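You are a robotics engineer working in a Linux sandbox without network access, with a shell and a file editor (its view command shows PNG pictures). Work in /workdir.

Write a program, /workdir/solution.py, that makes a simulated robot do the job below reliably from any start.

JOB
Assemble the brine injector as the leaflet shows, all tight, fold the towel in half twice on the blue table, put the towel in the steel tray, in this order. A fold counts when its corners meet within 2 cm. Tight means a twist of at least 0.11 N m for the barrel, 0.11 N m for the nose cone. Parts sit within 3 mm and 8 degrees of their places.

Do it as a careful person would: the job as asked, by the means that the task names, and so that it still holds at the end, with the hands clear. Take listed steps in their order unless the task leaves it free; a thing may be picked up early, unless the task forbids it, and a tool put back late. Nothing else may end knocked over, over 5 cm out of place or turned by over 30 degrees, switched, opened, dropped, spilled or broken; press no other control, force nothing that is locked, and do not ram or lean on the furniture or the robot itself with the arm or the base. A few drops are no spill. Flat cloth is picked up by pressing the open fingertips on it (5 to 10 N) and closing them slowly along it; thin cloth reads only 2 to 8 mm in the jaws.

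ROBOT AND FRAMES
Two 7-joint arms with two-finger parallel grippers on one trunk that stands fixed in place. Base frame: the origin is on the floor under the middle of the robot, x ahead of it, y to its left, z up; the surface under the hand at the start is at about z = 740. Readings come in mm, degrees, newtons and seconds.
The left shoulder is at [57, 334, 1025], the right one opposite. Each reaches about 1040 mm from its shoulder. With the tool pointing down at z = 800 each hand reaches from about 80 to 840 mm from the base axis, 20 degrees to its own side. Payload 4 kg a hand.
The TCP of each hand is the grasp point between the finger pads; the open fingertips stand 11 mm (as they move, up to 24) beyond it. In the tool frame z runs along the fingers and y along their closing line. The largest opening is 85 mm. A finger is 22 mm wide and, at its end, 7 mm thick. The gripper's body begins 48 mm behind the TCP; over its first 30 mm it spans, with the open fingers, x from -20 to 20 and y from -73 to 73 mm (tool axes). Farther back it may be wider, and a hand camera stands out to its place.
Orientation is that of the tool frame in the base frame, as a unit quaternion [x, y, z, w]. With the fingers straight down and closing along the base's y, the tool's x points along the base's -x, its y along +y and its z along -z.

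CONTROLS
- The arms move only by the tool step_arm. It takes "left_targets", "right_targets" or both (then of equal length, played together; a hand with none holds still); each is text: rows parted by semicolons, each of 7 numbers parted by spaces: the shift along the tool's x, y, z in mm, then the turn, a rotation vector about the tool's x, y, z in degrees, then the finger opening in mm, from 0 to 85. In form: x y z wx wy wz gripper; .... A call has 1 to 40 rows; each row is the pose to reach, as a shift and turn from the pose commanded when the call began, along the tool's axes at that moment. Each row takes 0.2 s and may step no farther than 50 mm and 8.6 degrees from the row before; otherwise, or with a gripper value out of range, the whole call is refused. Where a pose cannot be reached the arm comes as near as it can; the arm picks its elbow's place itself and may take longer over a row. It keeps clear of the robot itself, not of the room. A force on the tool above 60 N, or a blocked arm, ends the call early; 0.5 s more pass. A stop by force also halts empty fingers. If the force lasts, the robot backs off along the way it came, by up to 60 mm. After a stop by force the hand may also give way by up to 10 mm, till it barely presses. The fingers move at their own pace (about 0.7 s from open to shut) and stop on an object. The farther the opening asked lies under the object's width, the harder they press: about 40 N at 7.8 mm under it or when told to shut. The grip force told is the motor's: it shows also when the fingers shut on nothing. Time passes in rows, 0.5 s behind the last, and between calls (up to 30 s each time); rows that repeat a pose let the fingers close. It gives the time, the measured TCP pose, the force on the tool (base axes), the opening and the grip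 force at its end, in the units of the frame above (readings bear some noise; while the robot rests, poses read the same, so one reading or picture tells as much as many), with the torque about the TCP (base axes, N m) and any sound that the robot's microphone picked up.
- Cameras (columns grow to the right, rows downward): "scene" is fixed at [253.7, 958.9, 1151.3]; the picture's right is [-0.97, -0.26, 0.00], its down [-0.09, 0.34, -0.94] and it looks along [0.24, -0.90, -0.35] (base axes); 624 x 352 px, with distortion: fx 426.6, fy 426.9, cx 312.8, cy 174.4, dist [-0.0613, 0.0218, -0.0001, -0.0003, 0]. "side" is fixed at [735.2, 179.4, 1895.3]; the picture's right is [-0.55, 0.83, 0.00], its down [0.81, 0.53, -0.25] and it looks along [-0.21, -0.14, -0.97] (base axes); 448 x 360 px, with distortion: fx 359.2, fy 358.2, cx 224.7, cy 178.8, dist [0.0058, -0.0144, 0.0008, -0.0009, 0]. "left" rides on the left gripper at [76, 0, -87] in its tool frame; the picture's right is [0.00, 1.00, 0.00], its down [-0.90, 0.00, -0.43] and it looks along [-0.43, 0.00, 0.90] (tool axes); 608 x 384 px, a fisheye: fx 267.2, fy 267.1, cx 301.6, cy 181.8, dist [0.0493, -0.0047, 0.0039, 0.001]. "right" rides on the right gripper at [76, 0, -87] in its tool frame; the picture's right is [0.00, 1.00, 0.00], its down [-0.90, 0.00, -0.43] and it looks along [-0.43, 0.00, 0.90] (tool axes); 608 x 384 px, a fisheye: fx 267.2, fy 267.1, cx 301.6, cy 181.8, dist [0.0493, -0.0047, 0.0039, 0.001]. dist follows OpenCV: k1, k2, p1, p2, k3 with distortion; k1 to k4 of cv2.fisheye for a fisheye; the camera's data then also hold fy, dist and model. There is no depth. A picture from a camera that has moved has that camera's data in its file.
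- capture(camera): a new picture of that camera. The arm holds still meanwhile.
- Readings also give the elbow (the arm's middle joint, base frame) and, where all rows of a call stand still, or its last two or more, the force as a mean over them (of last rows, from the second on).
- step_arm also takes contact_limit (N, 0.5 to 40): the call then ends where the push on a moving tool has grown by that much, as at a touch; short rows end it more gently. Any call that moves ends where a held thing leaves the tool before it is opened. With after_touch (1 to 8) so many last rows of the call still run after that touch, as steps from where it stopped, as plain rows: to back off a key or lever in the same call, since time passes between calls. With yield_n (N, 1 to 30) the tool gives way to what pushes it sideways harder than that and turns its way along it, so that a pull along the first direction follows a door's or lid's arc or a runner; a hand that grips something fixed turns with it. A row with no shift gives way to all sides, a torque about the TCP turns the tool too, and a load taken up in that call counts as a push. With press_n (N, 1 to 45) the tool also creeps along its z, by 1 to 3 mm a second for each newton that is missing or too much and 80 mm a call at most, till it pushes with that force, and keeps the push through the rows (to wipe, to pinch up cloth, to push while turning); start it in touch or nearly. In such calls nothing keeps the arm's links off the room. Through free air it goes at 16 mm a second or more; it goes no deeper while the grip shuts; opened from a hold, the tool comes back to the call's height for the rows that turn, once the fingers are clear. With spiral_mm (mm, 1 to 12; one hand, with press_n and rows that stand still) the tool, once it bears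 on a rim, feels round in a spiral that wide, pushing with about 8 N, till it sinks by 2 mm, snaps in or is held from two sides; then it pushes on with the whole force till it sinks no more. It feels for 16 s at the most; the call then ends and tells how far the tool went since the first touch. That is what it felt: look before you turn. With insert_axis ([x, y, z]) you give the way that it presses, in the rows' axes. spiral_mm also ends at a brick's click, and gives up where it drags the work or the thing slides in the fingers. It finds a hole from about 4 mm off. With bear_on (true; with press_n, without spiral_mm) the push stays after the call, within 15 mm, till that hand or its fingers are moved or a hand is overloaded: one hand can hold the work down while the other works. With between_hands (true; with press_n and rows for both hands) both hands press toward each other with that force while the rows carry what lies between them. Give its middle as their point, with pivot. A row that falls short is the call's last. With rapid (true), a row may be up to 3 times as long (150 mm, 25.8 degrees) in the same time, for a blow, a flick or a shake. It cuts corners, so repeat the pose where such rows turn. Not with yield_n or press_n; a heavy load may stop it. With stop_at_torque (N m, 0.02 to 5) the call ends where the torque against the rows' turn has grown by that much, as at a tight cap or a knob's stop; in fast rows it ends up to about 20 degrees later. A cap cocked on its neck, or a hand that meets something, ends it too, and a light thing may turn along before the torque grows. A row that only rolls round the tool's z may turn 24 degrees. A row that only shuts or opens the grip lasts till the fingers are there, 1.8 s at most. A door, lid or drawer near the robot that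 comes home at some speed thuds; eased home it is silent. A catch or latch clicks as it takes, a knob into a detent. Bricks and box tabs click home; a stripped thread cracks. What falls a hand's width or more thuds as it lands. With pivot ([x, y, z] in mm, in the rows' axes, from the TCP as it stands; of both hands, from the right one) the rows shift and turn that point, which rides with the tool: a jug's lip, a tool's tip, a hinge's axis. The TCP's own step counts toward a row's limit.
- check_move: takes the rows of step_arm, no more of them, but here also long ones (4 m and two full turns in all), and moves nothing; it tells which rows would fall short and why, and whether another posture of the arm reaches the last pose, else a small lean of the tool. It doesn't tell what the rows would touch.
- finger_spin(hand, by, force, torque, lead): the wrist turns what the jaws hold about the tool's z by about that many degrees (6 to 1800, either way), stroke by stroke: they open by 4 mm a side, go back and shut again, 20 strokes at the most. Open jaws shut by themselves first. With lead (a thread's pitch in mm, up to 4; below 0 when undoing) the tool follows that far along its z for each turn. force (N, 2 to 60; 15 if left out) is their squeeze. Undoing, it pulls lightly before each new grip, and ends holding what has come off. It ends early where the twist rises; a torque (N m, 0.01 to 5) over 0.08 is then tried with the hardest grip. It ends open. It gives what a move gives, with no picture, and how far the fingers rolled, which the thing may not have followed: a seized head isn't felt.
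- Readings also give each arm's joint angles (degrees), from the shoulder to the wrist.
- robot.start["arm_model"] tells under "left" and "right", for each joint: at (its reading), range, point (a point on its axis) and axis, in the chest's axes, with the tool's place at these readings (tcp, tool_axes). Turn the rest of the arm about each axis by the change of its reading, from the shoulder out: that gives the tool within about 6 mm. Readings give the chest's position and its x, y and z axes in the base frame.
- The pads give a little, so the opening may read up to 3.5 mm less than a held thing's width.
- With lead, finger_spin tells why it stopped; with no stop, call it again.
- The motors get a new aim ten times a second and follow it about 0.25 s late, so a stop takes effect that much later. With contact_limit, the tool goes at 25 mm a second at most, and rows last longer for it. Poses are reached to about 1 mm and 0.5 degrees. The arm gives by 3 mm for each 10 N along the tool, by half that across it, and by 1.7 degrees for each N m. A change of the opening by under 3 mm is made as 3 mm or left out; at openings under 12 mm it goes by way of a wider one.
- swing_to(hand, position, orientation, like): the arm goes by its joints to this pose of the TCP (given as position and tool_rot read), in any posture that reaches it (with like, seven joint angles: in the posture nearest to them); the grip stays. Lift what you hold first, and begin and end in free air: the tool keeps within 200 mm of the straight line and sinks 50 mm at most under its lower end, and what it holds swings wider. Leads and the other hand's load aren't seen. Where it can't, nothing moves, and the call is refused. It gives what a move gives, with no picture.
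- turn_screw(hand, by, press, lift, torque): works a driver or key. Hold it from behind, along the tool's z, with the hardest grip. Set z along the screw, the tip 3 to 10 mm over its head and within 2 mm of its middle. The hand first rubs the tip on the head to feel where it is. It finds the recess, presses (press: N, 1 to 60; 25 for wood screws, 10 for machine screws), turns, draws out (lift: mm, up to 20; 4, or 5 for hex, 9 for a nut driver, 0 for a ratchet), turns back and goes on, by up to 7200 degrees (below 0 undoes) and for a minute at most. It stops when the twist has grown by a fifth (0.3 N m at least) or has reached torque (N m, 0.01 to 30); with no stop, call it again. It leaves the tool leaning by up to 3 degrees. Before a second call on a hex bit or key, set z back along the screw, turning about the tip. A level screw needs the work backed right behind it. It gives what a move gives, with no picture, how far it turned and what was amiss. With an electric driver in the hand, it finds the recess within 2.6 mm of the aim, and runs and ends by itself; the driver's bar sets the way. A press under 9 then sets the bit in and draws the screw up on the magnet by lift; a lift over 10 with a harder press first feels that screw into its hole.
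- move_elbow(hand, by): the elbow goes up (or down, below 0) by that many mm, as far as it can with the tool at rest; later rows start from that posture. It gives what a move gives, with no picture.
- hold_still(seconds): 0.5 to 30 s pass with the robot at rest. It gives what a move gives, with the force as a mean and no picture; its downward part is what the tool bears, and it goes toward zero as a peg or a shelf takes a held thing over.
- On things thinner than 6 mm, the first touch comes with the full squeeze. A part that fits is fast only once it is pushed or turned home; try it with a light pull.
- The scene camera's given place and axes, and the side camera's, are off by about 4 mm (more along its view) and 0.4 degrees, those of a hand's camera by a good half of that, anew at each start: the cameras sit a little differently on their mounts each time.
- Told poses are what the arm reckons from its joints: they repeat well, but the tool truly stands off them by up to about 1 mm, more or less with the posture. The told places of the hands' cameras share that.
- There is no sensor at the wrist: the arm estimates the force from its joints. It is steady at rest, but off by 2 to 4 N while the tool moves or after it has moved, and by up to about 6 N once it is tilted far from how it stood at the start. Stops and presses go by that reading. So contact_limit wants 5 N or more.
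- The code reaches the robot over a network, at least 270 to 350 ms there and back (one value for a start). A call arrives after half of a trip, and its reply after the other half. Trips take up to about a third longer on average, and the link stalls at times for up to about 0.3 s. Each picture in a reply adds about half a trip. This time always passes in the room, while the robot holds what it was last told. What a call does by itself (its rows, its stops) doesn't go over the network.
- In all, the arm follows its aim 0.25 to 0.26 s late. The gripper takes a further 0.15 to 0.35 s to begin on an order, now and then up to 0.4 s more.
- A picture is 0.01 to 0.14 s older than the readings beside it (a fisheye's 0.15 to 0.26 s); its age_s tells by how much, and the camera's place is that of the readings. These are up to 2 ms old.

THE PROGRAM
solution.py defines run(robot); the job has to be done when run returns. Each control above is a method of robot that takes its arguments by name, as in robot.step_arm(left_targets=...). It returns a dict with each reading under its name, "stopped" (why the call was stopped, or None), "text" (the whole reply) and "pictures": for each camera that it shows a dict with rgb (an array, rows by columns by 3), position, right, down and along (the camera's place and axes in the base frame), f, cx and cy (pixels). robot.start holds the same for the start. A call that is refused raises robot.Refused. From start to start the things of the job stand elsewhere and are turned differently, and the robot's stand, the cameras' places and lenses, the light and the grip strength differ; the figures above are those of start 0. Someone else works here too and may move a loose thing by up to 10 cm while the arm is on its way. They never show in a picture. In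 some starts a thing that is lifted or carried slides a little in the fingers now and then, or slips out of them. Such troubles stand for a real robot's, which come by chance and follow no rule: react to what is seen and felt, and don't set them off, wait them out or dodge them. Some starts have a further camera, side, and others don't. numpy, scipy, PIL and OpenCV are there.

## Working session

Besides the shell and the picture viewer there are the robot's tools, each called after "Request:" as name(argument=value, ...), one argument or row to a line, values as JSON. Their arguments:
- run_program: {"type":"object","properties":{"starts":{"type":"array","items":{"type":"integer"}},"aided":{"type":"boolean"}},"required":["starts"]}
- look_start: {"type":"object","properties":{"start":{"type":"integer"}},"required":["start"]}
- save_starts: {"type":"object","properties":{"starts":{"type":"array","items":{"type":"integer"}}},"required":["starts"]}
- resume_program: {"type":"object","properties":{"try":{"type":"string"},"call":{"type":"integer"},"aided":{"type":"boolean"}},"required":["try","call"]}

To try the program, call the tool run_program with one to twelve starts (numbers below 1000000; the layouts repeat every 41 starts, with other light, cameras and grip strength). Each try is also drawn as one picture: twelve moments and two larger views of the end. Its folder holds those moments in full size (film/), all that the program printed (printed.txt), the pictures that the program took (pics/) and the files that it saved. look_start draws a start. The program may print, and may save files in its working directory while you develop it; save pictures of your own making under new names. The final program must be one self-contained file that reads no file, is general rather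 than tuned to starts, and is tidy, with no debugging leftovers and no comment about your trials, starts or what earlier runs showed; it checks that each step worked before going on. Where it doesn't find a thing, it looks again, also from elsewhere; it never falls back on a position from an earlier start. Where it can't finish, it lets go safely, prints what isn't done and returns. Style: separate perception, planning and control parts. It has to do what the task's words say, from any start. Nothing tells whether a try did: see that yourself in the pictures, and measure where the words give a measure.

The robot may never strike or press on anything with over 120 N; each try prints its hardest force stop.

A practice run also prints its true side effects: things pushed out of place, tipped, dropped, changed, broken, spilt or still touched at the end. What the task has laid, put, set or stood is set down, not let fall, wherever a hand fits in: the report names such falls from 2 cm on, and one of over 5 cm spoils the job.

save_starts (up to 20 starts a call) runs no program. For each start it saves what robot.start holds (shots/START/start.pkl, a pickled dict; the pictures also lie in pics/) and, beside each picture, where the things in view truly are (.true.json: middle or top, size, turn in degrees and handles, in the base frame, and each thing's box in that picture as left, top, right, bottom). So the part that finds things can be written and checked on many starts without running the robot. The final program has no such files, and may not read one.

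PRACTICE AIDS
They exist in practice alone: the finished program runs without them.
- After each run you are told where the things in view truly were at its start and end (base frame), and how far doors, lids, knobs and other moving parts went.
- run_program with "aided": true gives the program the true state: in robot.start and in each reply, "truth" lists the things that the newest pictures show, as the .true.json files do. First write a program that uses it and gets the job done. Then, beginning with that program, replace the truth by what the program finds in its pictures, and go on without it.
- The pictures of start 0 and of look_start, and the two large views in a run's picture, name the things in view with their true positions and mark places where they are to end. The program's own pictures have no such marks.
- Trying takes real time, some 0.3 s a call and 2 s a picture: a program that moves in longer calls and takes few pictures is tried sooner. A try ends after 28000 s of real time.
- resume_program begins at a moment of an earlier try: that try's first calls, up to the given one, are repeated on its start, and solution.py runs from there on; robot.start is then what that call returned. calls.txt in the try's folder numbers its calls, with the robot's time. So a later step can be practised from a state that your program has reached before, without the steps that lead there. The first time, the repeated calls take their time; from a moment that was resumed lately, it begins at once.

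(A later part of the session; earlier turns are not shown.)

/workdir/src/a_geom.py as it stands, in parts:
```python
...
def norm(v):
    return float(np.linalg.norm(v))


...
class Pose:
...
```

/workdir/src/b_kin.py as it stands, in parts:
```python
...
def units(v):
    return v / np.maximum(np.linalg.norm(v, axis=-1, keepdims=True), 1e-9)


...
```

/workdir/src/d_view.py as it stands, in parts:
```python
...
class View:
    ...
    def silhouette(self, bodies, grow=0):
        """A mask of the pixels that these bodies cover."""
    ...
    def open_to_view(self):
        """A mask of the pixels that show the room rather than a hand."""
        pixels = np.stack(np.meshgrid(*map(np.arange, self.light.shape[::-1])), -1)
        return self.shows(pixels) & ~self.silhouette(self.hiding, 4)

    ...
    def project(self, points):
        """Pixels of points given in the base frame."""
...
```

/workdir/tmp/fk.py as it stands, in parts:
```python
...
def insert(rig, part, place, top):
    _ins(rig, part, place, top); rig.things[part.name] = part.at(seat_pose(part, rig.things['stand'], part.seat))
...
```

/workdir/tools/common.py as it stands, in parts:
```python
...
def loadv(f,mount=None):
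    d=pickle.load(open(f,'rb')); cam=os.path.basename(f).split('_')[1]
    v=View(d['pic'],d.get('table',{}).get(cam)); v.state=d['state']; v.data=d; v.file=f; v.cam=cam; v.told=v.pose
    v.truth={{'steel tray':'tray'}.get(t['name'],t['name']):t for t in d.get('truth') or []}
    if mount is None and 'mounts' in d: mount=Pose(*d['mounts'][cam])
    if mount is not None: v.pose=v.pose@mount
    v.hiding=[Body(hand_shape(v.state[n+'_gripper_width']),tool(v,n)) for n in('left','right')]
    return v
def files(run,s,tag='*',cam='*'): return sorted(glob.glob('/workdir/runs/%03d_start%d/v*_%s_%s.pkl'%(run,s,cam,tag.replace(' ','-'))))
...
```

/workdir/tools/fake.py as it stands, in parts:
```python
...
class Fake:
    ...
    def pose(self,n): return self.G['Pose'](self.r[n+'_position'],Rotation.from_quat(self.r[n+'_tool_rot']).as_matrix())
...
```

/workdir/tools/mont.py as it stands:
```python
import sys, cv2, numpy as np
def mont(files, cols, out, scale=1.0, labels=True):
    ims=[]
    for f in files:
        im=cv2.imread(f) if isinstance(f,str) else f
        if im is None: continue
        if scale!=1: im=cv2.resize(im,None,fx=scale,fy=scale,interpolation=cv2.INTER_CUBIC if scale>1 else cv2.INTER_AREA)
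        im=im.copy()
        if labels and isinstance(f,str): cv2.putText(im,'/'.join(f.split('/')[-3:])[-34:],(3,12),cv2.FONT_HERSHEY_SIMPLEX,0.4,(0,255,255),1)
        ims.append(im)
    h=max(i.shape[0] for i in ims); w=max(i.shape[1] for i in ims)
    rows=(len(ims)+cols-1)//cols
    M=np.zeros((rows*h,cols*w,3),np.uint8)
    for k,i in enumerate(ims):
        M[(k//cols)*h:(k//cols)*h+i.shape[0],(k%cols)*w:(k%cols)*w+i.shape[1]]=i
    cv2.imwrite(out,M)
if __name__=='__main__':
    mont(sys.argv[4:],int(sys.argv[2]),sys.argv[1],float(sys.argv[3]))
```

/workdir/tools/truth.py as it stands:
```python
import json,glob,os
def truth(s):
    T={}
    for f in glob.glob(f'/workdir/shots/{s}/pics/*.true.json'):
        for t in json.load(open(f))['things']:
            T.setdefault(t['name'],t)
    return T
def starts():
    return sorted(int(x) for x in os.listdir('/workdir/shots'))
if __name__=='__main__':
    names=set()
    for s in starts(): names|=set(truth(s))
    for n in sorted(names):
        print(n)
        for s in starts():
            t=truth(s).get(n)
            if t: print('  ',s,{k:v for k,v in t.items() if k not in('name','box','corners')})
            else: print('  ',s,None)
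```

```bash
cd /workdir; cat src/g_towel.py src/h_plan3.py
```

```text
# ---------------------------------------------------------------------------
# Perception: the towel
# ---------------------------------------------------------------------------

TOWEL_SIDE, TOWEL_CELL = 300.0, 37.5


@dataclasses.dataclass(eq=False)
class Corner:
    """A corner of the towel. Its two hems leave it along sides[0] and sides[1], anticlockwise and clockwise."""

    point: np.ndarray
    sides: np.ndarray
    index: int
    score: float


@dataclasses.dataclass(eq=False)
class Hem:
    """A stretch of an outline, and the corner or None at each end."""

    indices: np.ndarray
    length: float
    ends: tuple


class Outline:
    """The towel's outline in one view, laid on the table's plane and run through anticlockwise."""

    STEP = 1.5

    def __init__(self, view, things, centre, reach=330.0):
        self.view, self.level = view, TABLE_Z + 2
        self.points, self.bends, self.corners, self.area = np.zeros((0, 3)), [], [], 0.0
        grid = np.stack(np.meshgrid(*[np.arange(-reach, reach, self.STEP)] * 2, [0], indexing="ij"), -1)[:, :, 0]
        grid += vec(*centre[:2], self.level)
        others = [body for name, body in things.items() if name not in ("table", "table top", "towel")]
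        self.open = np.float32(view.without(*others).open_to_view & ~view.silhouette(others, 1))
        self.top = things["table top"]
        cloth = cv2.GaussianBlur(self.value("cloth", grid), (0, 0), 1.0) > 0.5
        cloth = cv2.morphologyEx(np.uint8(cloth & self.in_view(grid)), cv2.MORPH_OPEN, disc(2))
        count, labels = cv2.connectedComponents(cloth)
        stripes, white = self.value("stripe", grid), self.value("white", grid)
        striped = ndimage.sum(np.minimum(*(cv2.blur(layer, (17, 17)) for layer in (stripes, white))), labels, range(count))
        if count < 2 or striped[1:].max() < 150:
            return
        contour = max(cv2.findContours(np.uint8(labels == 1 + striped[1:].argmax()), cv2.RETR_EXTERNAL, cv2.CHAIN_APPROX_NONE)[0], key=len)
        self.area = cv2.contourArea(contour) * self.STEP ** 2
        self.trace(grid[contour[:, 0, 1], contour[:, 0, 0]])
        self.find_hems()
        self.find_corners()

    def value(self, colour, points):
        return sample(self.view.likeness(colour), self.view.project(points))

    def in_view(self, points):
        return (sample(self.open, self.view.project(points)) > 0.9) & (self.top.distance(points) < 4)

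    def trace(self, ring):
        """Lay evenly spaced points on the edge of the cloth."""
        ring = ring[::-1] if np.cross(ring, np.roll(ring, -1, 0))[:, 2].sum() < 0 else ring
        for settle in (True, False):
            ring = ndimage.gaussian_filter1d(ring, 1.5, axis=0, mode="wrap")
            run = np.append(0, np.cumsum(np.linalg.norm(np.roll(ring, -1, 0) - ring, axis=1)))
            ring = np.stack([np.interp(np.arange(0, run[-1], self.STEP), run, np.append(k, k[0])) for k in ring.T], 1)
            self.normals = np.cross(units(ndimage.gaussian_filter1d(ring, 3, axis=0, order=1, mode="wrap")), Z)
            if settle:
                inside = self.value("cloth", ring[:, None] + self.normals[:, None] * np.linspace(-3.5, 3.5, 15)[:, None])
                ring = ring + self.normals * (7.5 * inside.mean(1) - 3.75)[:, None]
        self.points = ring
        self.free = self.in_view(ring[:, None] + 7 * self.normals[:, None])[:, 0]

    def find_hems(self):
        """Along a hem a stripe runs half a cell inside the edge."""
        depths = np.arange(2, 36.0)
        band = self.value("stripe", self.points[:, None] - self.normals[:, None] * depths[:, None])
        band = ndimage.uniform_filter(band, (int(24 / self.STEP), 3), mode=("wrap", "nearest"))
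        contrast = band[:, 11:22] - np.maximum(band[:, 2:13], band[:, 20:31])
        self.hem = (contrast.max(1) > 0.3) & self.free

    def stretch(self, index, way, start, end):
        """Indices of the outline's points from start to end millimetres along it."""
        return (index + way * np.arange(int(start / self.STEP), int(end / self.STEP) + 1)) % len(self.points)

    def side(self, indices):
        """A point on the line through these points, and its direction."""
        points = self.points[indices]
        direction = np.linalg.svd(points - points.mean(0))[2][0]
        return points.mean(0), direction * np.sign(direction @ (points[-1] - points[0]))

    def find_corners(self):
        near, far = int(6 / self.STEP), int(30 / self.STEP)
        ahead, behind = (np.roll(self.points, -k * far, 0) - np.roll(self.points, -k * near, 0) for k in (1, -1))
        bend = ndimage.gaussian_filter1d(signed_angles(-behind, ahead, Z), 2, mode="wrap")
        for index in np.flatnonzero((bend == ndimage.maximum_filter1d(bend, far, mode="wrap")) & (bend > 50) & (bend < 135)):
            arms = [self.stretch(index, way, 6, 33) for way in (1, -1)]
            (p, a), (q, b) = (self.side(arm) for arm in arms)
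            if self.free[np.concatenate(arms)].mean() > 0.75 and np.cross(a, b)[2] > 0.6:
                point = p + a * np.cross(q - p, b)[2] / np.cross(a, b)[2]
                self.corners.append(Corner(point, np.array([a, b]), index, self.corner_score(point, a, b)))
        self.bends = sorted(self.corners, key=lambda corner: -corner.score)
        self.corners = [corner for corner in self.bends if corner.score > 0.7]

    def corner_score(self, point, a, b):
        """How well the stripes near a bend of the outline match those at a corner of the towel."""
        cells = lattice(*[np.arange(3, 40, 1.5)] * 2)
        pattern = under(np.abs(cells - TOWEL_CELL / 2).min(1), 4.2, 2)
        scales = lattice(*[(0.8, 0.9, 1.0, 1.1)] * 2)
        seen = self.value("stripe", point + (scales[:, None] * cells) @ np.array([a, b]))
        return float(max(np.corrcoef(pattern, row + 1e-3 * cells[:, 0] / 40)[0, 1] for row in seen))

    def hems(self):
        """The stretches of the outline that are one hem each."""
        count = len(self.points)
        bent = np.abs(signed_angles(*(np.roll(self.normals, k * int(12 / self.STEP), 0) for k in (1, -1)), Z)) > 55
        good = self.hem.copy()
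        for corner in self.corners:
            good[self.stretch(corner.index, 1, -35, 35)], bent[self.stretch(corner.index, 1, -30, 30)] = True, False
        bridge = int(18 / self.STEP) | 1
        good = ndimage.minimum_filter1d(ndimage.maximum_filter1d(good, bridge, mode="wrap"), bridge, mode="wrap") & ~bent
        at = {corner.index: corner for corner in self.corners}
        good[list(at)] = False
        breaks = np.flatnonzero(~good)
        return [Hem(np.arange(a, b + 1) % count, (b - a) * self.STEP, (at.get(a), at.get(b % count)))
                for a, b in zip(breaks, np.append(breaks[1:], breaks[:1] + count)) if (b - a) * self.STEP > 30]

    def between_stripes(self, index):
        """The index nearest to this one that lies midway between two stripes that cross the hem."""
        indices = self.stretch(index, 1, -TOWEL_CELL, TOWEL_CELL)
        depths = vec(5, 8, 11, 28, 32, 36)[:, None]
        redness = self.value("stripe", self.points[indices, None] - self.normals[indices, None] * depths).mean(1)
        places = np.linspace(-1, 1, len(indices))
        phase = np.angle(-((redness - redness.mean()) * np.exp(2j * np.pi * places)).sum())
        return (index + round(phase / (2 * np.pi) * TOWEL_CELL / self.STEP)) % len(self.points)

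    def hem_middles(self):
        """The middle of each hem that lies open that far from a corner, and the hem's direction; found by its stripes."""
        middles = []
        for hem in self.hems():
            anchors = [(corner, way) for corner, way in zip(hem.ends, (1, -1)) if corner]
            if anchors and hem.length > TOWEL_SIDE / 2 + 22:
                corner, way = max(anchors, key=lambda anchor: anchor[0].score)
                index = corner.index
                for _ in range(4):
                    index = self.between_stripes(index + way * int(TOWEL_CELL / self.STEP))
                run = self.points[index] - corner.point
                if abs(norm(run) - TOWEL_SIDE / 2) < 17:
                    middles.append((self.points[index], way * unit(run)))
        return middles

    def rectangle(self):
        """The rectangle that fits best: its pose (x along it), its length and width, and the outline's share on it."""
        yaw = np.angle(((self.normals[:, 0] + 1j * self.normals[:, 1]) ** 4).sum(), deg=True) / 4
        ways = np.array([heading(yaw + 90 * i) for i in range(4)])
        reaches = np.array([np.median(self.points[np.argsort(self.normals @ way)[-len(self.points) // 7:]] @ way) for way in ways])
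        sizes, middle = reaches[:2] + reaches[2:], (reaches[:2] - reaches[2:]) / 2 @ ways[:2]
        share = (np.abs((self.points @ ways.T - reaches).max(1)) < 10).mean()
        return on_table(*middle[:2], yaw + 90 * sizes.argmax()), sizes.max(), sizes.min(), share

    def shows_folds(self, count):
        """Whether this is the outline of a towel that is folded in half once, or twice."""
        _, length, width, share = self.rectangle()
        return abs(length - TOWEL_SIDE / count + 6) < 24 and abs(width - TOWEL_SIDE / 2 + 6) < 24 and share > 0.75

    def body(self, height):
        (x, y), sizes, yaw = cv2.minAreaRect(np.float32(self.points[:, :2]))
        return Body(Shape(Box(vec(*sizes, 0) / -2, vec(*sizes, 2 * height) / 2)), on_table(x, y, yaw))

    def likeness_near(self, point, view):
        """How well a later view agrees with this one round a point (1 at best), or None where it shows too little."""
        spots = vec(*point[:2], self.level) + lattice(*[np.arange(-51, 52, 3.0)] * 2, [0])[None]
        seen = self.in_view(spots) & (sample(np.float32(view.open_to_view), view.project(spots)) > 0.9)
        if seen.sum() < 150:
            return None

        def pattern(view, spots):
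            layers = np.array([sample(view.likeness(colour), view.project(spots))[seen] for colour in ("stripe", "cloth")])
            return unit((layers - layers.mean(1, keepdims=True)).ravel())

        before = pattern(self.view, spots)
        return max(before @ pattern(view, spots + shift) for shift in lattice(*[(-6, -3, 0, 3, 6)] * 2, [0]))


# ---------------------------------------------------------------------------
# Planning: how to handle the towel
# ---------------------------------------------------------------------------

INSET, ASIDE = 28.0, 22.0  # of a nip from the cloth's edges, along and across the closing line
FULL_SPAN = TOWEL_SIDE - 2 * ASIDE - 4
SLIP = 50.0  # how far the cloth is dragged as it is laid
LAST_LEAN = 25.0


@dataclasses.dataclass
class Nip:
    """Where the fingertips hold the cloth. They close along the outward direction; the hand leans that way."""

    point: np.ndarray
    outward: np.ndarray
    lean: float = 0.0

    def tool(self, side, pitch):
        R = turn(np.cross(Z, self.outward), self.lean) @ down(bearing(self.outward) + 90 * side, pitch)
        return Pose(self.point - fingertip(0) * R[:, 2] + 11 * abs(math.sin(math.radians(pitch))) * Z, R)


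def abreast(middle, outward, span, lean=0.0, count=2):
    """Nips side by side, from the right to the left of the outward direction."""
    return [Nip(middle + k * span * np.cross(Z, outward), outward, lean) for k in ((-0.5, 0.5) if count == 2 else (0,))]


@dataclasses.dataclass
class Handling:
    """The stages, each a list of nips, through which the cloth is taken."""

    stages: list
    cost: float
    folding: bool = False


@dataclasses.dataclass
class Course:
    """One hand's share in handling the cloth: a pose above the first nip, one for each stage, and one drawn back."""

    arm: Arm
    poses: list
    way: list  # the same in shorter steps, each with its joint angles and the room that the arm takes up
    joints: np.ndarray
    cost: float
    bulk: np.ndarray


def courses_for(planner, arm, nips, opening, counts):
    """The ways in which one arm can pinch the cloth at the first of these nips and take it through the others."""
    courses = []
    for side, pitch in itertools.product((1, -1), (0, 14, -14, 26)):
        poses = [nip.tool(side, pitch) for nip in nips]
        poses = [poses[0].shifted(70 * Z), *poses, poses[-1] @ Pose(-55 * Z)]
        way = [poses[0], *through(poses, counts)]
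        joints, strain = planner.posture(arm, way)
        if joints is None:
            continue
        balls = [placed_at(hand_balls(width), part) for width, part in ((opening, way[:counts[0] + 1]), (20, way[counts[0]:]))]
        room = min(gaps(b, planner.obstacles("table", "towel"), 25).min() for b in balls)
        if room > 5:
            cost = strain + abs(pitch) / 14 + 4 * shortfall(room, 25) + np.abs(joints[0] - arm.joints).max() / 150
            courses.append(Course(arm, poses, way, joints, cost, arm.bulk(way, joints, 20)))
    return courses


def plan_handling(planner, options, opening):
    """The cheapest of these handlings that the arms can do, and its courses, one for each nip."""
    best, least, patience = (None, None), np.inf, 10
    for option in sorted(options, key=lambda option: option.cost):
        patience -= least < np.inf
        if option.cost >= least - 2 or not patience:
            break
        hands = list(zip(*option.stages))
        counts = [2, *paces([[nip.tool(1, 0) for nip in nips] for nips in hands], 60, 20), 1]
        for arms in itertools.permutations(planner.arms, len(hands)):
            for courses in itertools.product(*(courses_for(planner, *pair, opening, counts) for pair in zip(arms, hands))):
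                total = option.cost + sum(course.cost for course in courses)
                if total < least and len(courses) == 2:
                    room = apart(courses[0].bulk, courses[1].bulk).min()
                    total += 4 * shortfall(room, 45) if room > 12 else np.inf
                if total < least:
                    best, least = (option, courses), total
    return best


class Floor:
    """How unwelcome the towel is at each spot of the table's front part."""

    STEP = 6.0

    def __init__(self, things):
        self.table, self.stand = things["table top"].pose, things["stand"].pose.p
        self.spots = np.stack(np.meshgrid(*(np.arange(*ends, self.STEP) for ends in ((-480, 300), (-600, 500))), [0], indexing="ij"), -1)[:, :, 0]
        self.cost = 0.7 * shortfall(np.maximum(self.spots[..., 0] + 375, 0), 50)
        for name, weight, margin in (("stand", 6, 45), ("leaflet", 2, 40), ("tray", 1, 20), ("board", 1, 20)):
            if name in things:
                corners = self.table.inverse() @ (things[name].pose @ things[name].shape.vertices) - self.spots[0, 0]
                free = cv2.fillConvexPoly(np.ones(self.cost.shape, np.uint8), cv2.convexHull(np.int32(corners[:, 1::-1] / self.STEP)), 0)
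                self.cost += weight * shortfall(self.STEP * cv2.distanceTransform(free, cv2.DIST_L2, 5), margin)
        self.home = np.zeros(3)
        self.place = functools.cache(self.place)
        self.home = self.place(0, 340, 340, 0)[0]

    def place(self, yaw, length, width, pull=1.0):
        """The middle of the best place for a rectangle that runs this way, and its cost."""
        way = heading(yaw)
        offsets = lattice(*[np.arange(-42, 43) * self.STEP] * 2, [0]) @ self.table.R.T
        inside = (np.abs(offsets @ way) < length / 2) & (np.abs(offsets @ np.cross(Z, way)) < width / 2)
        cost = cv2.filter2D(self.cost, -1, np.float64(inside.reshape(85, 85)), borderType=cv2.BORDER_REPLICATE) * self.STEP ** 2 / 2500
        cost += pull * (np.linalg.norm(self.table @ self.spots - self.home, axis=-1) / 100) ** 2
        cost += (np.maximum((self.table @ self.spots)[..., 0] + offsets[inside, 0].max() - 660, 0) / 50) ** 2
        cost[(self.spots[..., 0] > -80) | (np.abs(self.spots[..., 1]) > 200)] = np.inf
        best = np.unravel_index(cost.argmin(), cost.shape)
        return self.table @ self.spots[best], float(cost[best])


def hem_nip(outline, index):
    """The nip inside a point of the outline."""
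    _, along = outline.side(outline.stretch(index, 1, -15, 15))
    outward = np.cross(along, Z)
    return Nip(vec(*outline.points[index, :2], TABLE_Z) - INSET * outward, outward)


def corner_nip(corner, hem):
    """The nip at a corner that closes across one of its hems (0 or 1)."""
    outward = np.cross(corner.sides[hem], Z) * (1, -1)[hem]
    return Nip(vec(*corner.point[:2], TABLE_Z) + ASIDE * corner.sides[hem] + INSET * corner.sides[1 - hem], outward)


def hang_and_draw(nips, span, drop, way, end, lean, clearance, last_lean):
    """The stages of lifting the cloth by these nips till it hangs free (by drop), then drawing it out this way to the end."""
    outward = nips[0].outward if len(nips) == 1 else unit(np.cross(nips[1].point - nips[0].point, Z))
    middle, top = np.mean([nip.point for nip in nips], axis=0), end - (drop + SLIP) * way + drop * Z
    early = min(max(drop - 170, 0) / 180, 0.5)
    hanging = middle + early * (top - middle) * [1, 1, 0] + ((1 - early / 4) * drop + clearance) * Z
    stages = [(hanging, turn(Z, early * wrap(bearing(way) - bearing(outward))) @ outward, 0), (top + clearance * Z, way, lean),
              (top + 15 * Z, way, lean), (top + SLIP * way - 22 * Z, way, lean), (end + 10 * Z, way, last_lean)]
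    return [nips, [Nip(nip.point + 40 * Z, nip.outward) for nip in nips],
            *(abreast(point, direction, span, leaning, len(nips)) for point, direction, leaning in stages)]


def layings(floor, nips, span, drop, width, cost=0.0):
    """Options for laying the cloth out anew on the table."""
    options = []
    for way in map(heading, range(0, 360, 30)):
        middle, crowding = floor.place(bearing(way), 20 * round(drop / 20) + 80, width)
        for lean in (0, 30, 55)[:1 + (drop > 200) + (drop > 300)]:
            stages = hang_and_draw(nips, span, drop, way, middle + way * (drop / 2 + 8), lean, 15 if drop > 200 else 30, LAST_LEAN)
            track = np.array([[nip.point for nip in stage] for stage in stages])
            track = np.linspace(track[:-1], track[1:], 5)
            swing = angle_between(sum(nip.outward for nip in nips), way)
            nearness = shortfall(np.linalg.norm((track - floor.stand)[..., :2], axis=-1).min() - 60, 80)
            askew = abs(way[0] * way[1]) * (8 if width > 300 and drop > 200 else 2)
            options.append(Handling(stages, cost + crowding + askew + swing / 60 + lean / 60 + 10 * nearness))
    return options


def spreadings(floor, outline):
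    """Options for getting the towel flatter: two hands on a long stretch of hem, else one on a corner."""
    options = []
    for hem in outline.hems():
        first, second = (corner_nip(corner, i) if corner else hem_nip(outline, hem.indices[index])
                         for i, (corner, index) in enumerate(zip(hem.ends, (14, -15))))
        span = FULL_SPAN if all(hem.ends) else min(max(0.97 * norm(second.point - first.point), 0.83 * (hem.length - 42)), FULL_SPAN)
        if span > (80 if any(hem.ends) else 130):
            cost = 15 + (FULL_SPAN - span) / 18 + 2.5 * hem.ends.count(None)
            options += layings(floor, [first, second], span, math.hypot(262, FULL_SPAN - span), 330, cost)
    tips = [(bend.point, -unit(bend.sides.sum(0)), 1 - bend.score) for bend in outline.bends[:4]]
    middle = outline.points.mean(0)
    farthest = outline.points[(np.linalg.norm(outline.points - middle, axis=1) * outline.free).argmax()]
    for point, outward, doubt in [*tips, (farthest, unit(farthest - middle), 1.0)]:
        options += layings(floor, [Nip(vec(*point[:2], TABLE_Z) - 38 * outward, outward)], 0, 385, 220, 31 + 20 * doubt)
    return options


def halvings(floor, right, left, span, width):
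    """Options for folding the cloth along the line through two nips, by lifting it there and laying it down doubled."""
    return [dataclasses.replace(option, folding=True)
            for nips in ([right, left], [Nip(nip.point, -nip.outward) for nip in (left, right)]) for option in layings(floor, nips, span, TOWEL_SIDE / 2 - 20, width)]


def first_folds(floor, outline):
    options = []
    for (p, a), (q, b) in itertools.combinations(outline.hem_middles(), 2):
        across = unit(q - p)
        if 262 < norm(q - p) < 320 and a @ b < -0.9 and abs((q - p) @ unit(a - b)) < 22:
            nips = [Nip(vec(*point[:2], TABLE_Z), np.cross(across, Z)) for point in (p + ASIDE * across, q - ASIDE * across)]
            options += halvings(floor, *nips, FULL_SPAN, 330)
    return options


def edge_nips(outline, direction, span=0.0):
    """Nips at that edge of the folded towel which faces this way, and how far the cloth would hang from them."""
    pose, *sizes, _ = outline.rectangle()
    outward, size = max(((sign * pose.R[:, i], size) for i, size in enumerate(sizes) for sign in (1, -1)),
                        key=lambda side: side[0] @ direction)
    return abreast(pose.p + (size / 2 - INSET) * outward, outward, span, 0, 1 + (span > 0)), size - INSET - 15


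def second_folds(floor, outline, spine):
    """Options for the second fold; the last resort is to lay the towel elsewhere by the spine of its first."""
    pose, _, width, _ = outline.rectangle()
    nips, drop = edge_nips(outline, spine, FULL_SPAN)
    return (halvings(floor, *abreast(pose.p, pose.R[:, 0], width - 2 * ASIDE), width - 2 * ASIDE - 2, 180)
            + layings(floor, nips, FULL_SPAN, drop, 330, 25))


def stowings(tray, outline, spine):
    """Options for drawing the folded towel into the tray by the spine of its last fold."""
    nips, drop = edge_nips(outline, spine)
    if STOW_BY_CORNER:
        pose = outline.rectangle()[0]; out = unit(nips[0].outward + STOW_BY_CORNER[0]); far = (outline.points @ out).max()
        nips, drop = [Nip(pose.p + (far - pose.p @ out - 36) * out, out)], 155
    ways = [(sign * tray.pose.R[:, i], reach, 3.0 * i) for i, reach in enumerate((58, 52)) for sign in (1, -1)]
    return [Handling(hang_and_draw(nips, 0, drop, way, tray.pose.p + (reach + 20 * bool(STOW_BY_CORNER)) * way + 5 * Z, 0, 55, 8),
                     cost + angle_between(nips[0].outward, way) / 60) for way, reach, cost in ways]
STOW_BY_CORNER = []
```

```bash
cd /workdir; cat src/l_towel.py exp/e7.py tmp/t3.py tools/fake.py tools/common.py tools/par.sh tools/build.sh; cat tmp/fk2.py | head -60
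```

```text
# ---------------------------------------------------------------------------
# Control: the towel
# ---------------------------------------------------------------------------

class TowelWork:
    """Spreads, folds and stows the towel, all by one means: pinch it up, let it hang, and draw it out flat."""

    PINCHES = {0: (40, 7), 1: (40, 9), 2: (40, 9)}  # opening and press, by the number of folds made

    def __init__(self, rig):
        self.rig, self.floor = rig, Floor(rig.things)
        self.spot = rig.things["towel"].pose.p
        self.folds, self.spine, self.wary, self.long = 0, X, True, 0

    def run(self):
        rig, chance = self.rig, np.random.default_rng(0)
        for attempt in range(14):
            outline = self.inspect()
            if self.folds and not outline.shows_folds(self.folds):
                self.folds = 0
            if self.folds == 2:
                self.find_tray(outline.view)
                options = stowings(rig.things["tray"], outline, self.spine)
            elif self.folds == 1:
                options = second_folds(self.floor, outline, self.spine)
            else:
                options = first_folds(self.floor, outline) + spreadings(self.floor, outline)
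            for option in options:
                option.cost += max(attempt - 3 - self.folds, 0) * chance.random()
            done = self.handle(options, outline)
            if done and self.folds == 2:
                return self.inspect()
            self.folds += bool(done and done.folding)
        raise Trouble("the towel could not be folded")

    def find_tray(self, view):
        pass

    def aside(self, arm):
        """Places for an idle arm, out of the way and out of the picture."""
        side, yaw = arm.kinematics.outward, bearing(-arm.pose.R[:, 0] + arm.pose.R[:, 2])
        places = lattice((-90, -170), (350, 420), (1060, 1110), range(-90, 91, 30))
        poses = [Pose(vec(np.clip(self.spot[0], 420, 560) + dx, self.spot[1] + side * dy, z), down(yaw + dyaw)) for dx, dy, z, dyaw in places]
        return poses, np.abs(places - places[3]) @ vec(1, 1, 1, 1) / 150

    def inspect(self):
        """The towel's outline, seen from above."""
        rig = self.rig
        for distance in (350 if self.folds else 440, 440, 490, 540):
            angles = lattice(range(0, 360, 15), (-10, 0, 10, -25))
            poses = [viewpoint(self.spot, distance, down(bearing(self.spine) + 90 + yaw, pitch), 15) for yaw, pitch in angles]
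            costs = np.abs(angles[:, 1] + 10) / 10 + np.abs(wrap(angles[:, 0], 90)) / 10 + np.abs(wrap(angles[:, 0], 180)) / 90 * self.long
            goal = rig.choice(rig.right, poses, costs)
            rig.lead(rig.right, goal, 85, lambda: self.aside(rig.left))
            outline = Outline(rig.look(rig.right), rig.things, self.spot)
            if outline.area:
                rig.things["towel"] = outline.body(45)
                shift, self.spot = norm(rig.things["towel"].pose.p - self.spot), rig.things["towel"].pose.p
                if shift < 90 or outline.free.mean() > 0.95:
                    return outline
        raise Trouble("the towel is not to be seen")

    def handle(self, options, outline):
        """Carry out the best of these options; returns it if the cloth was held to the end."""
        rig, (opening, press) = self.rig, self.PINCHES[self.folds]
        option, courses = plan_handling(rig.planner, options, opening)
        if courses is None:
            raise Trouble("the hands can't get at the towel")
        stages, arms = option.stages, [course.arm for course in courses]
        if len(courses) == 2:
            rig.travel_both({c.arm: (c.poses[0], c.joints[0]) for c in courses}, dict.fromkeys(arms, opening))
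        else:
            stops = list(zip(courses[0].way, courses[0].joints))
            rig.lead(arms[0], stops[0], opening, lambda: self.aside(rig.other(arms[0])), stops[::3])
        if self.wary and (outline.likeness_near(stages[0][-1].point, rig.look(arms[-1])) or 1) < 0.45:
            self.wary = False
            return None
        self.wary = True
        rig.follow({c.arm: [c.poses[1].shifted(9 * Z)] for c in courses}, step=15, rest=0)
        widths = [opening] * 8 + [*np.linspace(opening, 0, 8)[1:], 0]
        rig.play({c.arm: [(c.poses[1].shifted(9 * Z), width) for width in widths] for c in courses}, press_n=press)
        held = self.draw(courses, slice(2, 3), 12) and self.draw(courses, slice(3, 5), 25) and self.draw(courses, slice(5, -1), 18)
        if held:
            self.spot = vec(*np.mean([nip.point for nip in (*stages[-2], *stages[-1])], axis=0)[:2], TABLE_Z)
            self.spine, self.long = stages[-1][0].outward, 3 * (len(arms) == 1)
        else:
            rig.follow({arm: [arm.pose.shifted((TABLE_Z + 45 - arm.pose.p[2]) * Z)] for arm in arms}, step=20, contact_limit=8)
        rig.play({arm: [(arm.pose, width) for width in (16, 32)] for arm in arms})
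        rig.follow({arm: [arm.pose @ Pose(-55 * Z)] for arm in arms}, step=12)
        return option if held else None

    def draw(self, courses, stages, step):
        """Run through some stages; tells whether each hand still has the cloth."""
        stopped = self.rig.follow({course.arm: course.poses[stages] for course in courses}, step=step)
        return not stopped and min(course.arm.width for course in courses) > 0.9
def opening_scene(robot):
    robot = Spy(robot); rig = robot.rig = Rig(robot); L, R = rig.arms
    V = [rig.view(a, robot.start['pictures'][a.name]) for a in rig.arms]
    table, _ = locate_table(V)
    rig.things['lid'] = Body(Shape(Box((0, -600, 0), (340, 500, 265))), table)
    TAG[0] = 'over'
    def over(y):
        poses = [Pose(vec(table.p[0] + dx, table.p[1] + y, 1065), down(yaw, pitch)) for dx in (-30, -80, -130, -200) for yaw in (160, 180, 200) for pitch in (-20, -30)]
        return poses, np.arange(len(poses)) / 12
    rig.lead(L, rig.choice(L, *over(330)), 85, lambda: over(-170))
    for i, arm in enumerate(rig.arms):
        V.append(rig.look(arm))
        arm.mount = camera_mount(V[i::2], arm.width)
        for v in V[i::2]: v.pose = v.pose @ arm.mount
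    del rig.things['lid']
    rig.things.update({n: b for n, (b, sc) in find_furniture(V).items()})
    rig.things['injector'] = Body(Shape(Lathe((22, 70), (22, 240)), Box((-8, -40, 70), (8, 40, 85)), Lathe((8, 12), (8, 52), at=(-52, 0))), rig.things['stand'].pose)
    rig.things['towel'] = Body(Shape(Box((-130,-130,0),(130,130,70))), on_table(*TRUTH['towel']['centre'][:2]))
    return robot, rig
def tw():
    t = TRUTH['towel']; c = np.array(t['own_corners'])
    return 'own %s open %s top %s' % ((c - [0, 0, 740]).astype(int).tolist(), t['lies_open'], t['top_z'] - 740), 'gaps', sorted(int(norm(a - b)) for a, b in itertools.combinations(c, 2)), {k: v for k, v in t.items() if k not in ('name', 'centre', 'corners', 'own_corners', 'lies_open', 'top_z', 'box')} or ''
def spy_towel():
    inspect, handle, draw, like, plan = TowelWork.inspect, TowelWork.handle, TowelWork.draw, Outline.likeness_near, plan_handling
    def _inspect(self):
        TAG[0] = 'inspect%d' % self.folds
        o = inspect(self); own = np.array(TRUTH['towel']['own_corners']); r = o.rectangle()
        log('LOOK t=%.0f' % self.rig.reply['t'], 'folds', self.folds, 'area %.2f' % (o.area / 9e4), 'rect %.0f %.0f %.2f' % r[1:], 'corners', [(round(c.score, 2), int(np.linalg.norm(own - c.point, axis=1).min())) for c in o.corners], 'hems', [int(h.length) for h in o.hems() if h.length > 80], 'mids', len(o.hem_middles()), *tw())
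        return o
    def _plan(planner, options, opening):
        t0 = time.time(); option, courses = plan(planner, options, opening); TAG[0] = 'pre'
        if courses: log('PLAN', '%.1fs' % (time.time() - t0), 'optcost %.1f' % option.cost, 'span %.0f' % norm(option.stages[2][0].point - option.stages[2][-1].point), 'drop %.0f' % (option.stages[4][0].point[2] - 755), 'way %.0f' % bearing(option.stages[-1][0].outward), [(c.arm.name, round(float(c.cost), 1), c.poses[1].p.round().tolist(), round(angle_between(c.poses[1].R[:, 2], -Z))) for c in courses])
        return option, courses
    def _draw(self, courses, stages, step):
        r = draw(self, courses, stages, step); log('DRAW', stages.start, r, [c.arm.width for c in courses])
        if stages.start == 3 and (self.folds or courses[0].poses[5].p[2] < 950):
            TAG[0] = 'hang%d' % self.folds; self.rig.robot.capture(camera='scene'); self.rig.look(courses[-1].arm); log('HANG', *tw())
        return r
    def _like(self, point, view):
        r = like(self, point, view); log('LIKE', r); return r
    TowelWork.inspect, TowelWork.draw, Outline.likeness_near = _inspect, _draw, _like; globals()['plan_handling'] = _plan
def towel_only(robot):
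    robot, rig = opening_scene(robot); spy_towel()
    try: TowelWork(rig).run()
    except Exception: log('FAIL', traceback.format_exc())
run = towel_only
import sys; sys.path.insert(0,'tools')
from common import *
MM=pickle.load(open('tmp/mounts5.pkl','rb')); F=pickle.load(open('tmp/furn5.pkl','rb'))
np.set_printoptions(precision=1)
SH={'table top':TABLE_TOP,'board':BOARD,'tray':TRAY,'leaflet':LEAFLET,'stand':STAND}
def furniture(s): return {'table':TABLE,**{n:Body(SH[n],Pose(*F[s][n])) for n in SH}}
def err(b,t,part):
    if b is None: return 99,99,'none'
    tb=true_body(t); d=b.middle-tb.middle; tilt=angle_between(b.axis,Z)
    a=abs(tilt-t['tilt']) if not part.either_way_up else min(abs(tilt-t['tilt']),abs(180-tilt-t['tilt']))
    y=wrap(bearing(b.pose.R[:,1])-t['yaw'],180) if part.wings else wrap(bearing(b.axis)-t['yaw']) if t['tilt']>60 else 0
    return norm(d),a,'%s t%.0f/%d y%.0f'%(d,tilt,t['tilt'],y)
if __name__=='__main__':
  ORDER=[CAP,CONE,PISTON,COLLAR,GUARD,NEEDLE,PLUNGER,NOZZLE,BARREL,SPRING]; R={}
  for s in map(int,sys.argv[1:]):
    V=[loadv(f,Pose(MM[s]['left'])) for f in files(5,s,'survey')+files(5,s,'over','left')]
    T=dict(truth(s)); [T.update(v.truth) for v in V]
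    things=furniture(s); t0=time.time(); things['towel']=find_towel(V+[loadv(files(5,s,'over','right')[0],Pose(MM[s]['right']))],things); out='%2d tw%s'%(s,(things['towel'].pose.p-T['towel']['centre'])[:2].round())
    for p in ORDER:
        b,sc=search(p,V,things); e=err(b,T[p.name],p)
        if b is not None: things[p.name]=b
        if e[0]>15: tb,ts=recognise(p,V,true_body(T[p.name]).middle,things,10); e=e[0],e[1],e[2]+' TRUE %.2f'%ts
        out+=' %s %.2f'%(p.name.split()[-1][:4],sc)+(' [%s]'%e[2] if e[0]>4 or e[1]>12 else '')
    print(out,'%.0fs'%(time.time()-t0),flush=True)
    pickle.dump({n:(b.pose.p,b.pose.R) for n,b in things.items() if n!='towel'},open('tmp/things5_%d.pkl'%s,'wb'))
"""Kinematic stand-in for the robot: catches coding errors before a real try."""
import sys,pickle,json,glob,os,copy,time
import numpy as np
from scipy.spatial.transform import Rotation
sys.path.insert(0,'/workdir/tools')
from truth import truth
class Refused(Exception): pass
class Fake:
    Refused=Refused
    def __init__(self,s,G):
        self.G=G; self.start=pickle.load(open(f'/workdir/shots/{s}/start.pkl','rb')); self.start['truth']=list(truth(s).values())
        self.r={k:v for k,v in self.start.items() if k not in('pictures','truth')}; self.r['stopped']=None; self.r['text']=''
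        self.K={n:G['Kinematics'](self.start,n) for n in('left','right')}
    def pose(self,n): return self.G['Pose'](self.r[n+'_position'],Rotation.from_quat(self.r[n+'_tool_rot']).as_matrix())
    def swing_to(self,hand,position,orientation,like):
        self.r=dict(self.r); self.r['t']+=1.3+np.abs(np.array(like)-self.r[hand+'_joint angles']).max()/20
        self.r[hand+'_position']=position; self.r[hand+'_tool_rot']=orientation; self.r[hand+'_joint angles']=like; return self.r
    def step_arm(self,**kw):
        self.r=dict(self.r)
        for n in('left','right'):
            if n+'_targets' in kw:
                rows=np.array([[float(x) for x in r.split()] for r in kw[n+'_targets'].split(';')]); assert len(rows)<=40
                Ps=[self.G['Pose'](np.zeros(3))]+[self.G['Pose'](r[:3],self.G['from_rotvec'](r[3:6])) for r in rows]
                g=np.max([a.gap(b) for a,b in zip(Ps,Ps[1:])],axis=0)
                if g[0]>50 or g[1]>8.6: print('FAKE: row too long',g); raise Refused('row')
                for r_ in Ps[1:-1]:
                    q,c=self.K[n].postures([self.pose(n)@r_]); c=c[0]+np.abs(q[0]-self.r[n+'_joint angles']).max(-1)/3
                    if np.isfinite(c.min()): self.r[n+'_joint angles']=q[0,c.argmin()].tolist()
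                P=self.pose(n)@self.G['Pose'](rows[-1,:3],self.G['from_rotvec'](rows[-1,3:6]))
                self.r[n+'_position']=P.p.tolist(); self.r[n+'_tool_rot']=Rotation.from_matrix(P.R).as_quat().tolist(); self.r[n+'_gripper_width']=max(rows[-1,6],2.5)
                q,c=self.K[n].postures([P]); c=c[0]+np.abs(q[0]-self.r[n+'_joint angles']).max(-1)/3
                if np.isinf(c.min()): print('FAKE: out of reach',n,P.p)
                else: self.r[n+'_joint angles']=q[0,c.argmin()].tolist()
        self.r['t']+=0.8+0.2*len(rows); return self.r
    def check_move(self,**kw): return {'text':'every row is in reach','stopped':None}
    def hold_still(self,**kw): return self.r
    def finger_spin(self,**kw): return self.r
    def capture(self,camera):
        pic=dict(self.start['pictures'][camera]); G=self.G
        if camera in('left','right'):
            C=self.pose(camera)@G['CAMERA']; pic.update(position=C.p,right=C.R[:,0],down=C.R[:,1],along=C.R[:,2])
            if 'render' in G: pic['rgb']=G['render'](pic,self)
        return {'pictures':{camera:pic},'stopped':None,'text':''}
if __name__=='__main__':
    d='/workdir/tmp/fake/'+sys.argv[1]; os.makedirs(d,exist_ok=True); os.chdir(d)
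    for s in sys.argv[1:]:
        for f in glob.glob('*.pkl'): os.remove(f)
        G={}; exec(compile(open('/workdir/solution.py').read(),'solution.py','exec'),G); t=time.time()
        F=Fake(int(s),G); G['SEED']=int(s); G['run'](F); print(s,'sim %.0f cpu %.1f'%(F.r['t'],time.time()-t),'swings',open('log.txt').read().count('swing_to'),[l.strip() for l in open('log.txt') if 'Error' in l or 'Trouble' in l and 'raise' not in l],flush=True)
import sys,glob,pickle,json,os,time
sys.path.insert(0,'/workdir/src'); sys.path.insert(0,'/workdir/tools')
for _f in sorted(glob.glob('/workdir/src/*.py')): exec(compile(open(_f).read(),_f,'exec'))
from mont import mont
from truth import truth,starts
np.set_printoptions(precision=2,suppress=True,linewidth=170)
I=Pose(np.zeros(3))
def tool(v,n): return Pose(v.state[n+'_position'],Rotation.from_quat(v.state[n+'_tool_rot']).as_matrix())
def loadv(f,mount=None):
    d=pickle.load(open(f,'rb')); cam=os.path.basename(f).split('_')[1]
    v=View(d['pic'],d.get('table',{}).get(cam)); v.state=d['state']; v.data=d; v.file=f; v.cam=cam; v.told=v.pose
    v.truth={{'steel tray':'tray'}.get(t['name'],t['name']):t for t in d.get('truth') or []}
    if mount is None and 'mounts' in d: mount=Pose(*d['mounts'][cam])
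    if mount is not None: v.pose=v.pose@mount
    v.hiding=[Body(hand_shape(v.state[n+'_gripper_width']),tool(v,n)) for n in('left','right')]
    return v
def files(run,s,tag='*',cam='*'): return sorted(glob.glob('/workdir/runs/%03d_start%d/v*_%s_%s.pkl'%(run,s,cam,tag.replace(' ','-'))))
def runstarts(run): return sorted(int(d.split('start')[1]) for d in glob.glob('/workdir/runs/%03d_start*'%run))
def start_views(s,run=None):
    st=pickle.load(open(f'/workdir/shots/{s}/start.pkl' if run is None else '/workdir/runs/%03d_start%d/start.pkl'%(run,s),'rb'))
    class Rb: start=st
    rig=Rig(Rb)
    return rig,[rig.view(a,st['pictures'][a.name]) for a in rig.arms]
def rectify(v,origin,ax,ay,w,h,s):
    gx,gy=np.meshgrid(np.arange(int(w*s))/s,np.arange(int(h*s))/s)
    P=origin+gx[...,None]*ax+gy[...,None]*ay
    uv=v.project(P).astype(np.float32)
    return cv2.remap(v.rgb,uv[...,0],uv[...,1],cv2.INTER_LANCZOS4)
def save(f,rgb): cv2.imwrite(f,np.ascontiguousarray(rgb[:,:,::-1]))
def grid(im,s,x0,y0,step=20):
    im=np.ascontiguousarray(im)
    for x in range(int(np.ceil(x0/step))*step,int(x0+im.shape[1]/s),step):
        cv2.line(im,(int((x-x0)*s),0),(int((x-x0)*s),im.shape[0]),(0,255,0),1); cv2.putText(im,str(x),(int((x-x0)*s)+2,10),0,0.4,(255,255,0))
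    for y in range(int(np.ceil(y0/step))*step,int(y0+im.shape[0]/s),step):
        cv2.line(im,(0,int((y-y0)*s)),(im.shape[1],int((y-y0)*s)),(0,255,0),1); cv2.putText(im,str(y),(2,int((y-y0)*s)-2),0,0.4,(255,255,0))
    return im
def gam(im,g=0.6): return (255*(im/255.)**g).astype(np.uint8)
def label(im,t,y=12):
    im=np.ascontiguousarray(im); cv2.putText(im,str(t),(2,y),0,0.45,(0,0,0),3); cv2.putText(im,str(t),(2,y),0,0.45,(0,255,255),1); return im
def crop(v,p,half,size,g=0.75):
    """BGR crop round a 3D point, half = mm"""
    c=v.project(p); h=half*v.focal[0]/norm(p-v.pose.p)
    gx,gy=np.meshgrid(*[np.linspace(-h,h,size)]*2)
    return np.ascontiguousarray(gam(cv2.remap(v.rgb,np.float32(gx+c[0]),np.float32(gy+c[1]),cv2.INTER_CUBIC),g)[:,:,::-1])
def draw(v,bodies,p,half,size,g=0.75):
    im=crop(v,p,half,size,g); c=v.project(p); h=half*v.focal[0]/norm(p-v.pose.p)
    for b in bodies:
        pts,_,_=outline(b.shape,b.pose,v.pose.p,(),half/25)
        for q in (v.project(pts)-c+h)*(size-1)/(2*h):
            x,y=q.round().astype(int)
            if 0<=x<size and 0<=y<size: im[y:y+2,x:x+2]=(0,255,0)
    return im
def overlay(s,scale=4,pad=14,size=None):
    pts=s.project(s.body.pose@s.local)
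    if len(pts)==0: return np.zeros((50,50,3),np.uint8)
    lo=np.maximum(pts.min(0)-pad,0).astype(int); hi=(pts.max(0)+pad).astype(int)
    crop=gam(s.view.rgb,0.75)[lo[1]:hi[1],lo[0]:hi[0],::-1]
    if size: scale=size/max(crop.shape[:2])
    im=cv2.resize(crop,None,fx=scale,fy=scale,interpolation=cv2.INTER_CUBIC)
    for p,e,t in zip(pts,s.edges,s.trust):
        q=((p-lo+0.5)*scale-0.5).round().astype(int); cv2.circle(im,tuple(map(int,q)),1,(0,0,255),-1)
        if t>0.3: q=((e-lo+0.5)*scale-0.5).round().astype(int); cv2.circle(im,tuple(map(int,q)),1,(0,255,0),-1)
    return im
def tune(build,d,free,reach=(4,3,2,1.5,1.5),verbose=True):
    """build(d) -> list of lists of sightings. Coordinate search on dims."""
    d=np.array(d,float)
    def cost(dd,r):
        num=den=0
        for S in build(dd):
            fit(S,(r,r))
            for s in S:
                e=s.linearise()[0]; num+=(s.trust*np.exp(-0.5*(e/(0.45*r))**2)).sum(); den+=len(e)
        return -num/den
    for r in reach:
        h=0.17*r
        for i in free:
            e=np.zeros(len(d)); e[i]=h
            a,b,c=cost(d-e,r),cost(d,r),cost(d+e,r)
            cur=a-2*b+c
            st=np.clip(0.5*(a-c)/cur,-1.5,1.5) if cur>1e-5 else (np.sign(a-c) if abs(a-c)>1e-3 else 0)
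            d=d+st*e
        if verbose: print(r,d,round(cost(d,r),3),flush=True)
    return d
def true_body(t):
    shape=PART[t['name']].shape
    R=turn(Z,t['yaw']+(90 if t['name'] in('plunger','winged cap') else 0))@turn(Y,t['tilt'])
    p=resting(PART[t['name']],t['centre'],R,max(740,t['foot_top_z'][0])); q=Pose(np.array(t['centre'])-R@shape.middle,R)
    return PART[t['name']].at(p if abs(p.p[2]-q.p[2])<1.1 else q)
PART={p.name:p for p in PARTS}
def true_scene(s):
    T=truth(s); t=np.array(T['blue table']['top']); th={'table':TABLE}
    th['table top']=Body(TABLE_TOP,Pose(t)); th['stand']=Body(STAND,Pose(t+[-50,245,0]))
    if 'drying board' in T: b=T['drying board']; th['board']=Body(BOARD,on_table(*b['centre'][:2],b['yaw']+90))
    if 'tray' in T: b=T['tray']; th['tray']=Body(TRAY,on_table(*b['top'][:2],b['yaw']))
    if 'leaflet' in T:
        l=T['leaflet']; R=turn(Z,wrap(l['yaw']+90,180)); th['leaflet']=Body(LEAFLET,Pose(vec(*l['centre'][:2],740)-R@vec(96,0,0),R@LEAFLET_LEAN))
    for n in PART:
        if n in T: th[n]=true_body(T[n])
    return th
def show_outline(o,c,half=200,size=390,truth=None):
    s=size/(2*half); im=np.ascontiguousarray(gam(rectify(o.view,vec(c[0]+half,c[1]+half,742),-Y,-X,2*half,2*half,s),0.8)[:size,:size,::-1])
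    q=lambda p:(int((c[1]+half-p[1])*s),int((c[0]+half-p[0])*s))
    for i in range(0,len(o.points),2): cv2.circle(im,q(o.points[i]),1,(0,255,0) if o.hem[i] else (255,0,0) if o.free[i] else (0,0,0),-1)
    for k in o.bends:
        cv2.circle(im,q(k.point),5,(0,255,255) if k in o.corners else (128,128,128),1); cv2.putText(im,'%.2f'%k.score,(min(max(q(k.point)[0]-15,0),size-30),q(k.point)[1]+16),0,0.4,(0,255,255))
    for h in o.hems() if len(o.points) else []:
        if h.length>80:
            P=o.points[h.indices]+7*o.normals[h.indices]; cv2.polylines(im,[np.int32([q(p) for p in P])],False,(255,0,255),1); cv2.putText(im,'%d'%h.length,q(P[len(P)//2]),0,0.45,(255,0,255),1)
    for k in truth or []: cv2.drawMarker(im,q(k),(0,0,0),0,8); cv2.putText(im,'%d'%(k[2]-740),(q(k)[0]+4,q(k)[1]-3),0,0.4,(0,0,0))
    return im
def sheet(ims,cols,f='tmp/a.png'):
    ims=list(ims); ims+=[np.zeros_like(ims[0])]*(-len(ims)%cols); cv2.imwrite('/workdir/'+f,np.vstack([np.hstack(ims[i:i+cols]) for i in range(0,len(ims),cols)]))
#!/bin/bash
# par.sh script starts... : run on two cores
S=$1; shift; export OMP_NUM_THREADS=1 OPENBLAS_NUM_THREADS=1
printf '%s\n' "$@" | xargs -P2 -n1 python $S
#!/bin/sh
cd /workdir
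if [ -n "$1" ]; then cat src/*.py exp/dbg.py "$@" > solution.py; else cat src/*.py > solution.py; fi
python -m py_compile solution.py && wc -l solution.py
CLOTH={}
def render(pic,F):
    v=View(pic); px=np.stack(np.meshgrid(np.arange(608),np.arange(384)),-1); P=v.on_level(px,742); q=CLOTH['pose'].inverse()@P; L,W=CLOTH['size']
    im=np.zeros((384,608,3))+v.table_colour; white=v.table_colour/TABLE_BLUE*0.85
    inside=(np.abs(q[...,0])<L/2)&(np.abs(q[...,1])<W/2)
    if CLOTH['cut']: inside&=(q[...,0]+q[...,1]<CLOTH['cut'])
    st=(np.abs((q[...,:2]+(L/2,W/2))%37.5-18.75)<4).any(-1)
    im[inside]=white; im[inside&st]=white*(0.85,0.3,0.3)
    return np.clip(im,0,255).astype(np.uint8)
_h=TowelWork.handle
def _handle(self,options,outline):
    n=self.folds
    r=_h(self,options,outline)
    if r:
        size=[(300,300),(150,300),(150,150)][n+r.folding]
        CLOTH.update(pose=on_table(*self.spot[:2],bearing(self.spine)),size=size,cut=0)
    return r
TowelWork.handle=_handle
def opening_scene(robot):
    robot = Spy(robot); rig = robot.rig = Rig(robot); T=TRUTH; th=rig.things; t = np.array(T['blue table']['top'])
    [rig.view(a, robot.start['pictures'][a.name]) for a in rig.arms]
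    th['table top'] = Body(TABLE_TOP, Pose(t)); th['stand'] = Body(STAND, Pose(t + [-50, 245, 0]), colour='white')
    th['tray']=Body(TRAY,on_table(*T['tray'].get('top',T['tray'].get('centre'))[:2],T['tray']['yaw']))
    l=T.get('leaflet',{'yaw':-90,'centre':t+[150,80,0]}); R=turn(Z,wrap(l['yaw']+90,180)); th['leaflet']=Body(LEAFLET,Pose(vec(*l['centre'][:2],740)-R@vec(96,0,0),R@LEAFLET_LEAN))
    rig.things['injector'] = Body(Shape(Lathe((22, 70), (22, 240)), Box((-8, -40, 70), (8, 40, 85)), Lathe((8, 12), (8, 52), at=(-52, 0))), rig.things['stand'].pose)
    CLOTH.update(pose=on_table(*T['towel']['centre'][:2],37*SEED),size=(220,220),cut=(-10,-120)[SEED%2])
    th['towel']=Body(Shape(Box((-130,-130,0),(130,130,70))),on_table(*T['towel']['centre'][:2]))
    return robot,rig
```

```bash
cd /workdir; cat > tmp/q1.py <<'E'
import sys; sys.path.insert(0,'tools')
from common import *
MM=pickle.load(open('tmp/mounts5.pkl','rb'))
for s in MM: print(s,MM[s]['left'],MM[s]['right'])
s=14
V=[loadv(f,Pose(MM[s]['left'])) for f in files(5,s,'survey')]
v=V[0]
print(v.open_to_view.mean(), v.silhouette(v.hiding[:1]).mean(), v.silhouette(v.hiding[1:]).mean())
b=v.hiding[0]
for p in b.shape.pieces:
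    pts=b.pose@p.skin; d=pts-v.pose.p; keep=units(d)@v.pose.R[:,2]>0.15
    mask=np.zeros(v.light.shape,np.uint8)
    if keep.sum()>2: cv2.fillConvexPoly(mask, cv2.convexHull(np.int32(16 * v.project(pts[keep]))), 1, shift=4)
    print(keep.sum(), np.linalg.norm(d,axis=1).min().round(1), mask.mean().round(2))
E
python tmp/q1.py
```

```text
0 [ 2.31 -0.84  3.11] [ 0.5   4.19 -0.94]
2 [ 0.01  1.34 -0.03] [ 1.61 -0.6  -7.04]
3 [ 3.67  1.94 -7.01] [ 0.55  3.79 -2.26]
4 [ 0.25  0.7  -0.81] [ 1.16  0.95 -1.37]
5 [ 0.51  0.71 -0.06] [ 1.38  1.41 -0.01]
7 [ 1.33 -0.59  0.43] [-0.94  3.57  0.44]
9 [ 0.7  -0.7   0.31] [ 2.26 -0.98 -3.62]
10 [-1.28 -0.14 -0.85] [ 1.48  0.11 -1.88]
12 [0.32 0.36 1.4 ] [1.12 3.83 0.85]
14 [-0.14  0.48 -7.3 ] [2.75 2.02 1.1 ]
16 [ 1.81  0.85 -3.21] [-0.22 -0.94 -1.46]
19 [ 0.27  0.38 -0.3 ] [-0.34  1.84 -5.55]
0.0759020353618421 0.8517723752741229 0.0
125 103.9 0.01
125 105.2 0.02
125 84.9 0.05
125 104.3 0.01
125 105.6 0.02
125 85.5 0.05
125 59.6 0.13
48 39.7 0.0
13 2.5 0.85
```

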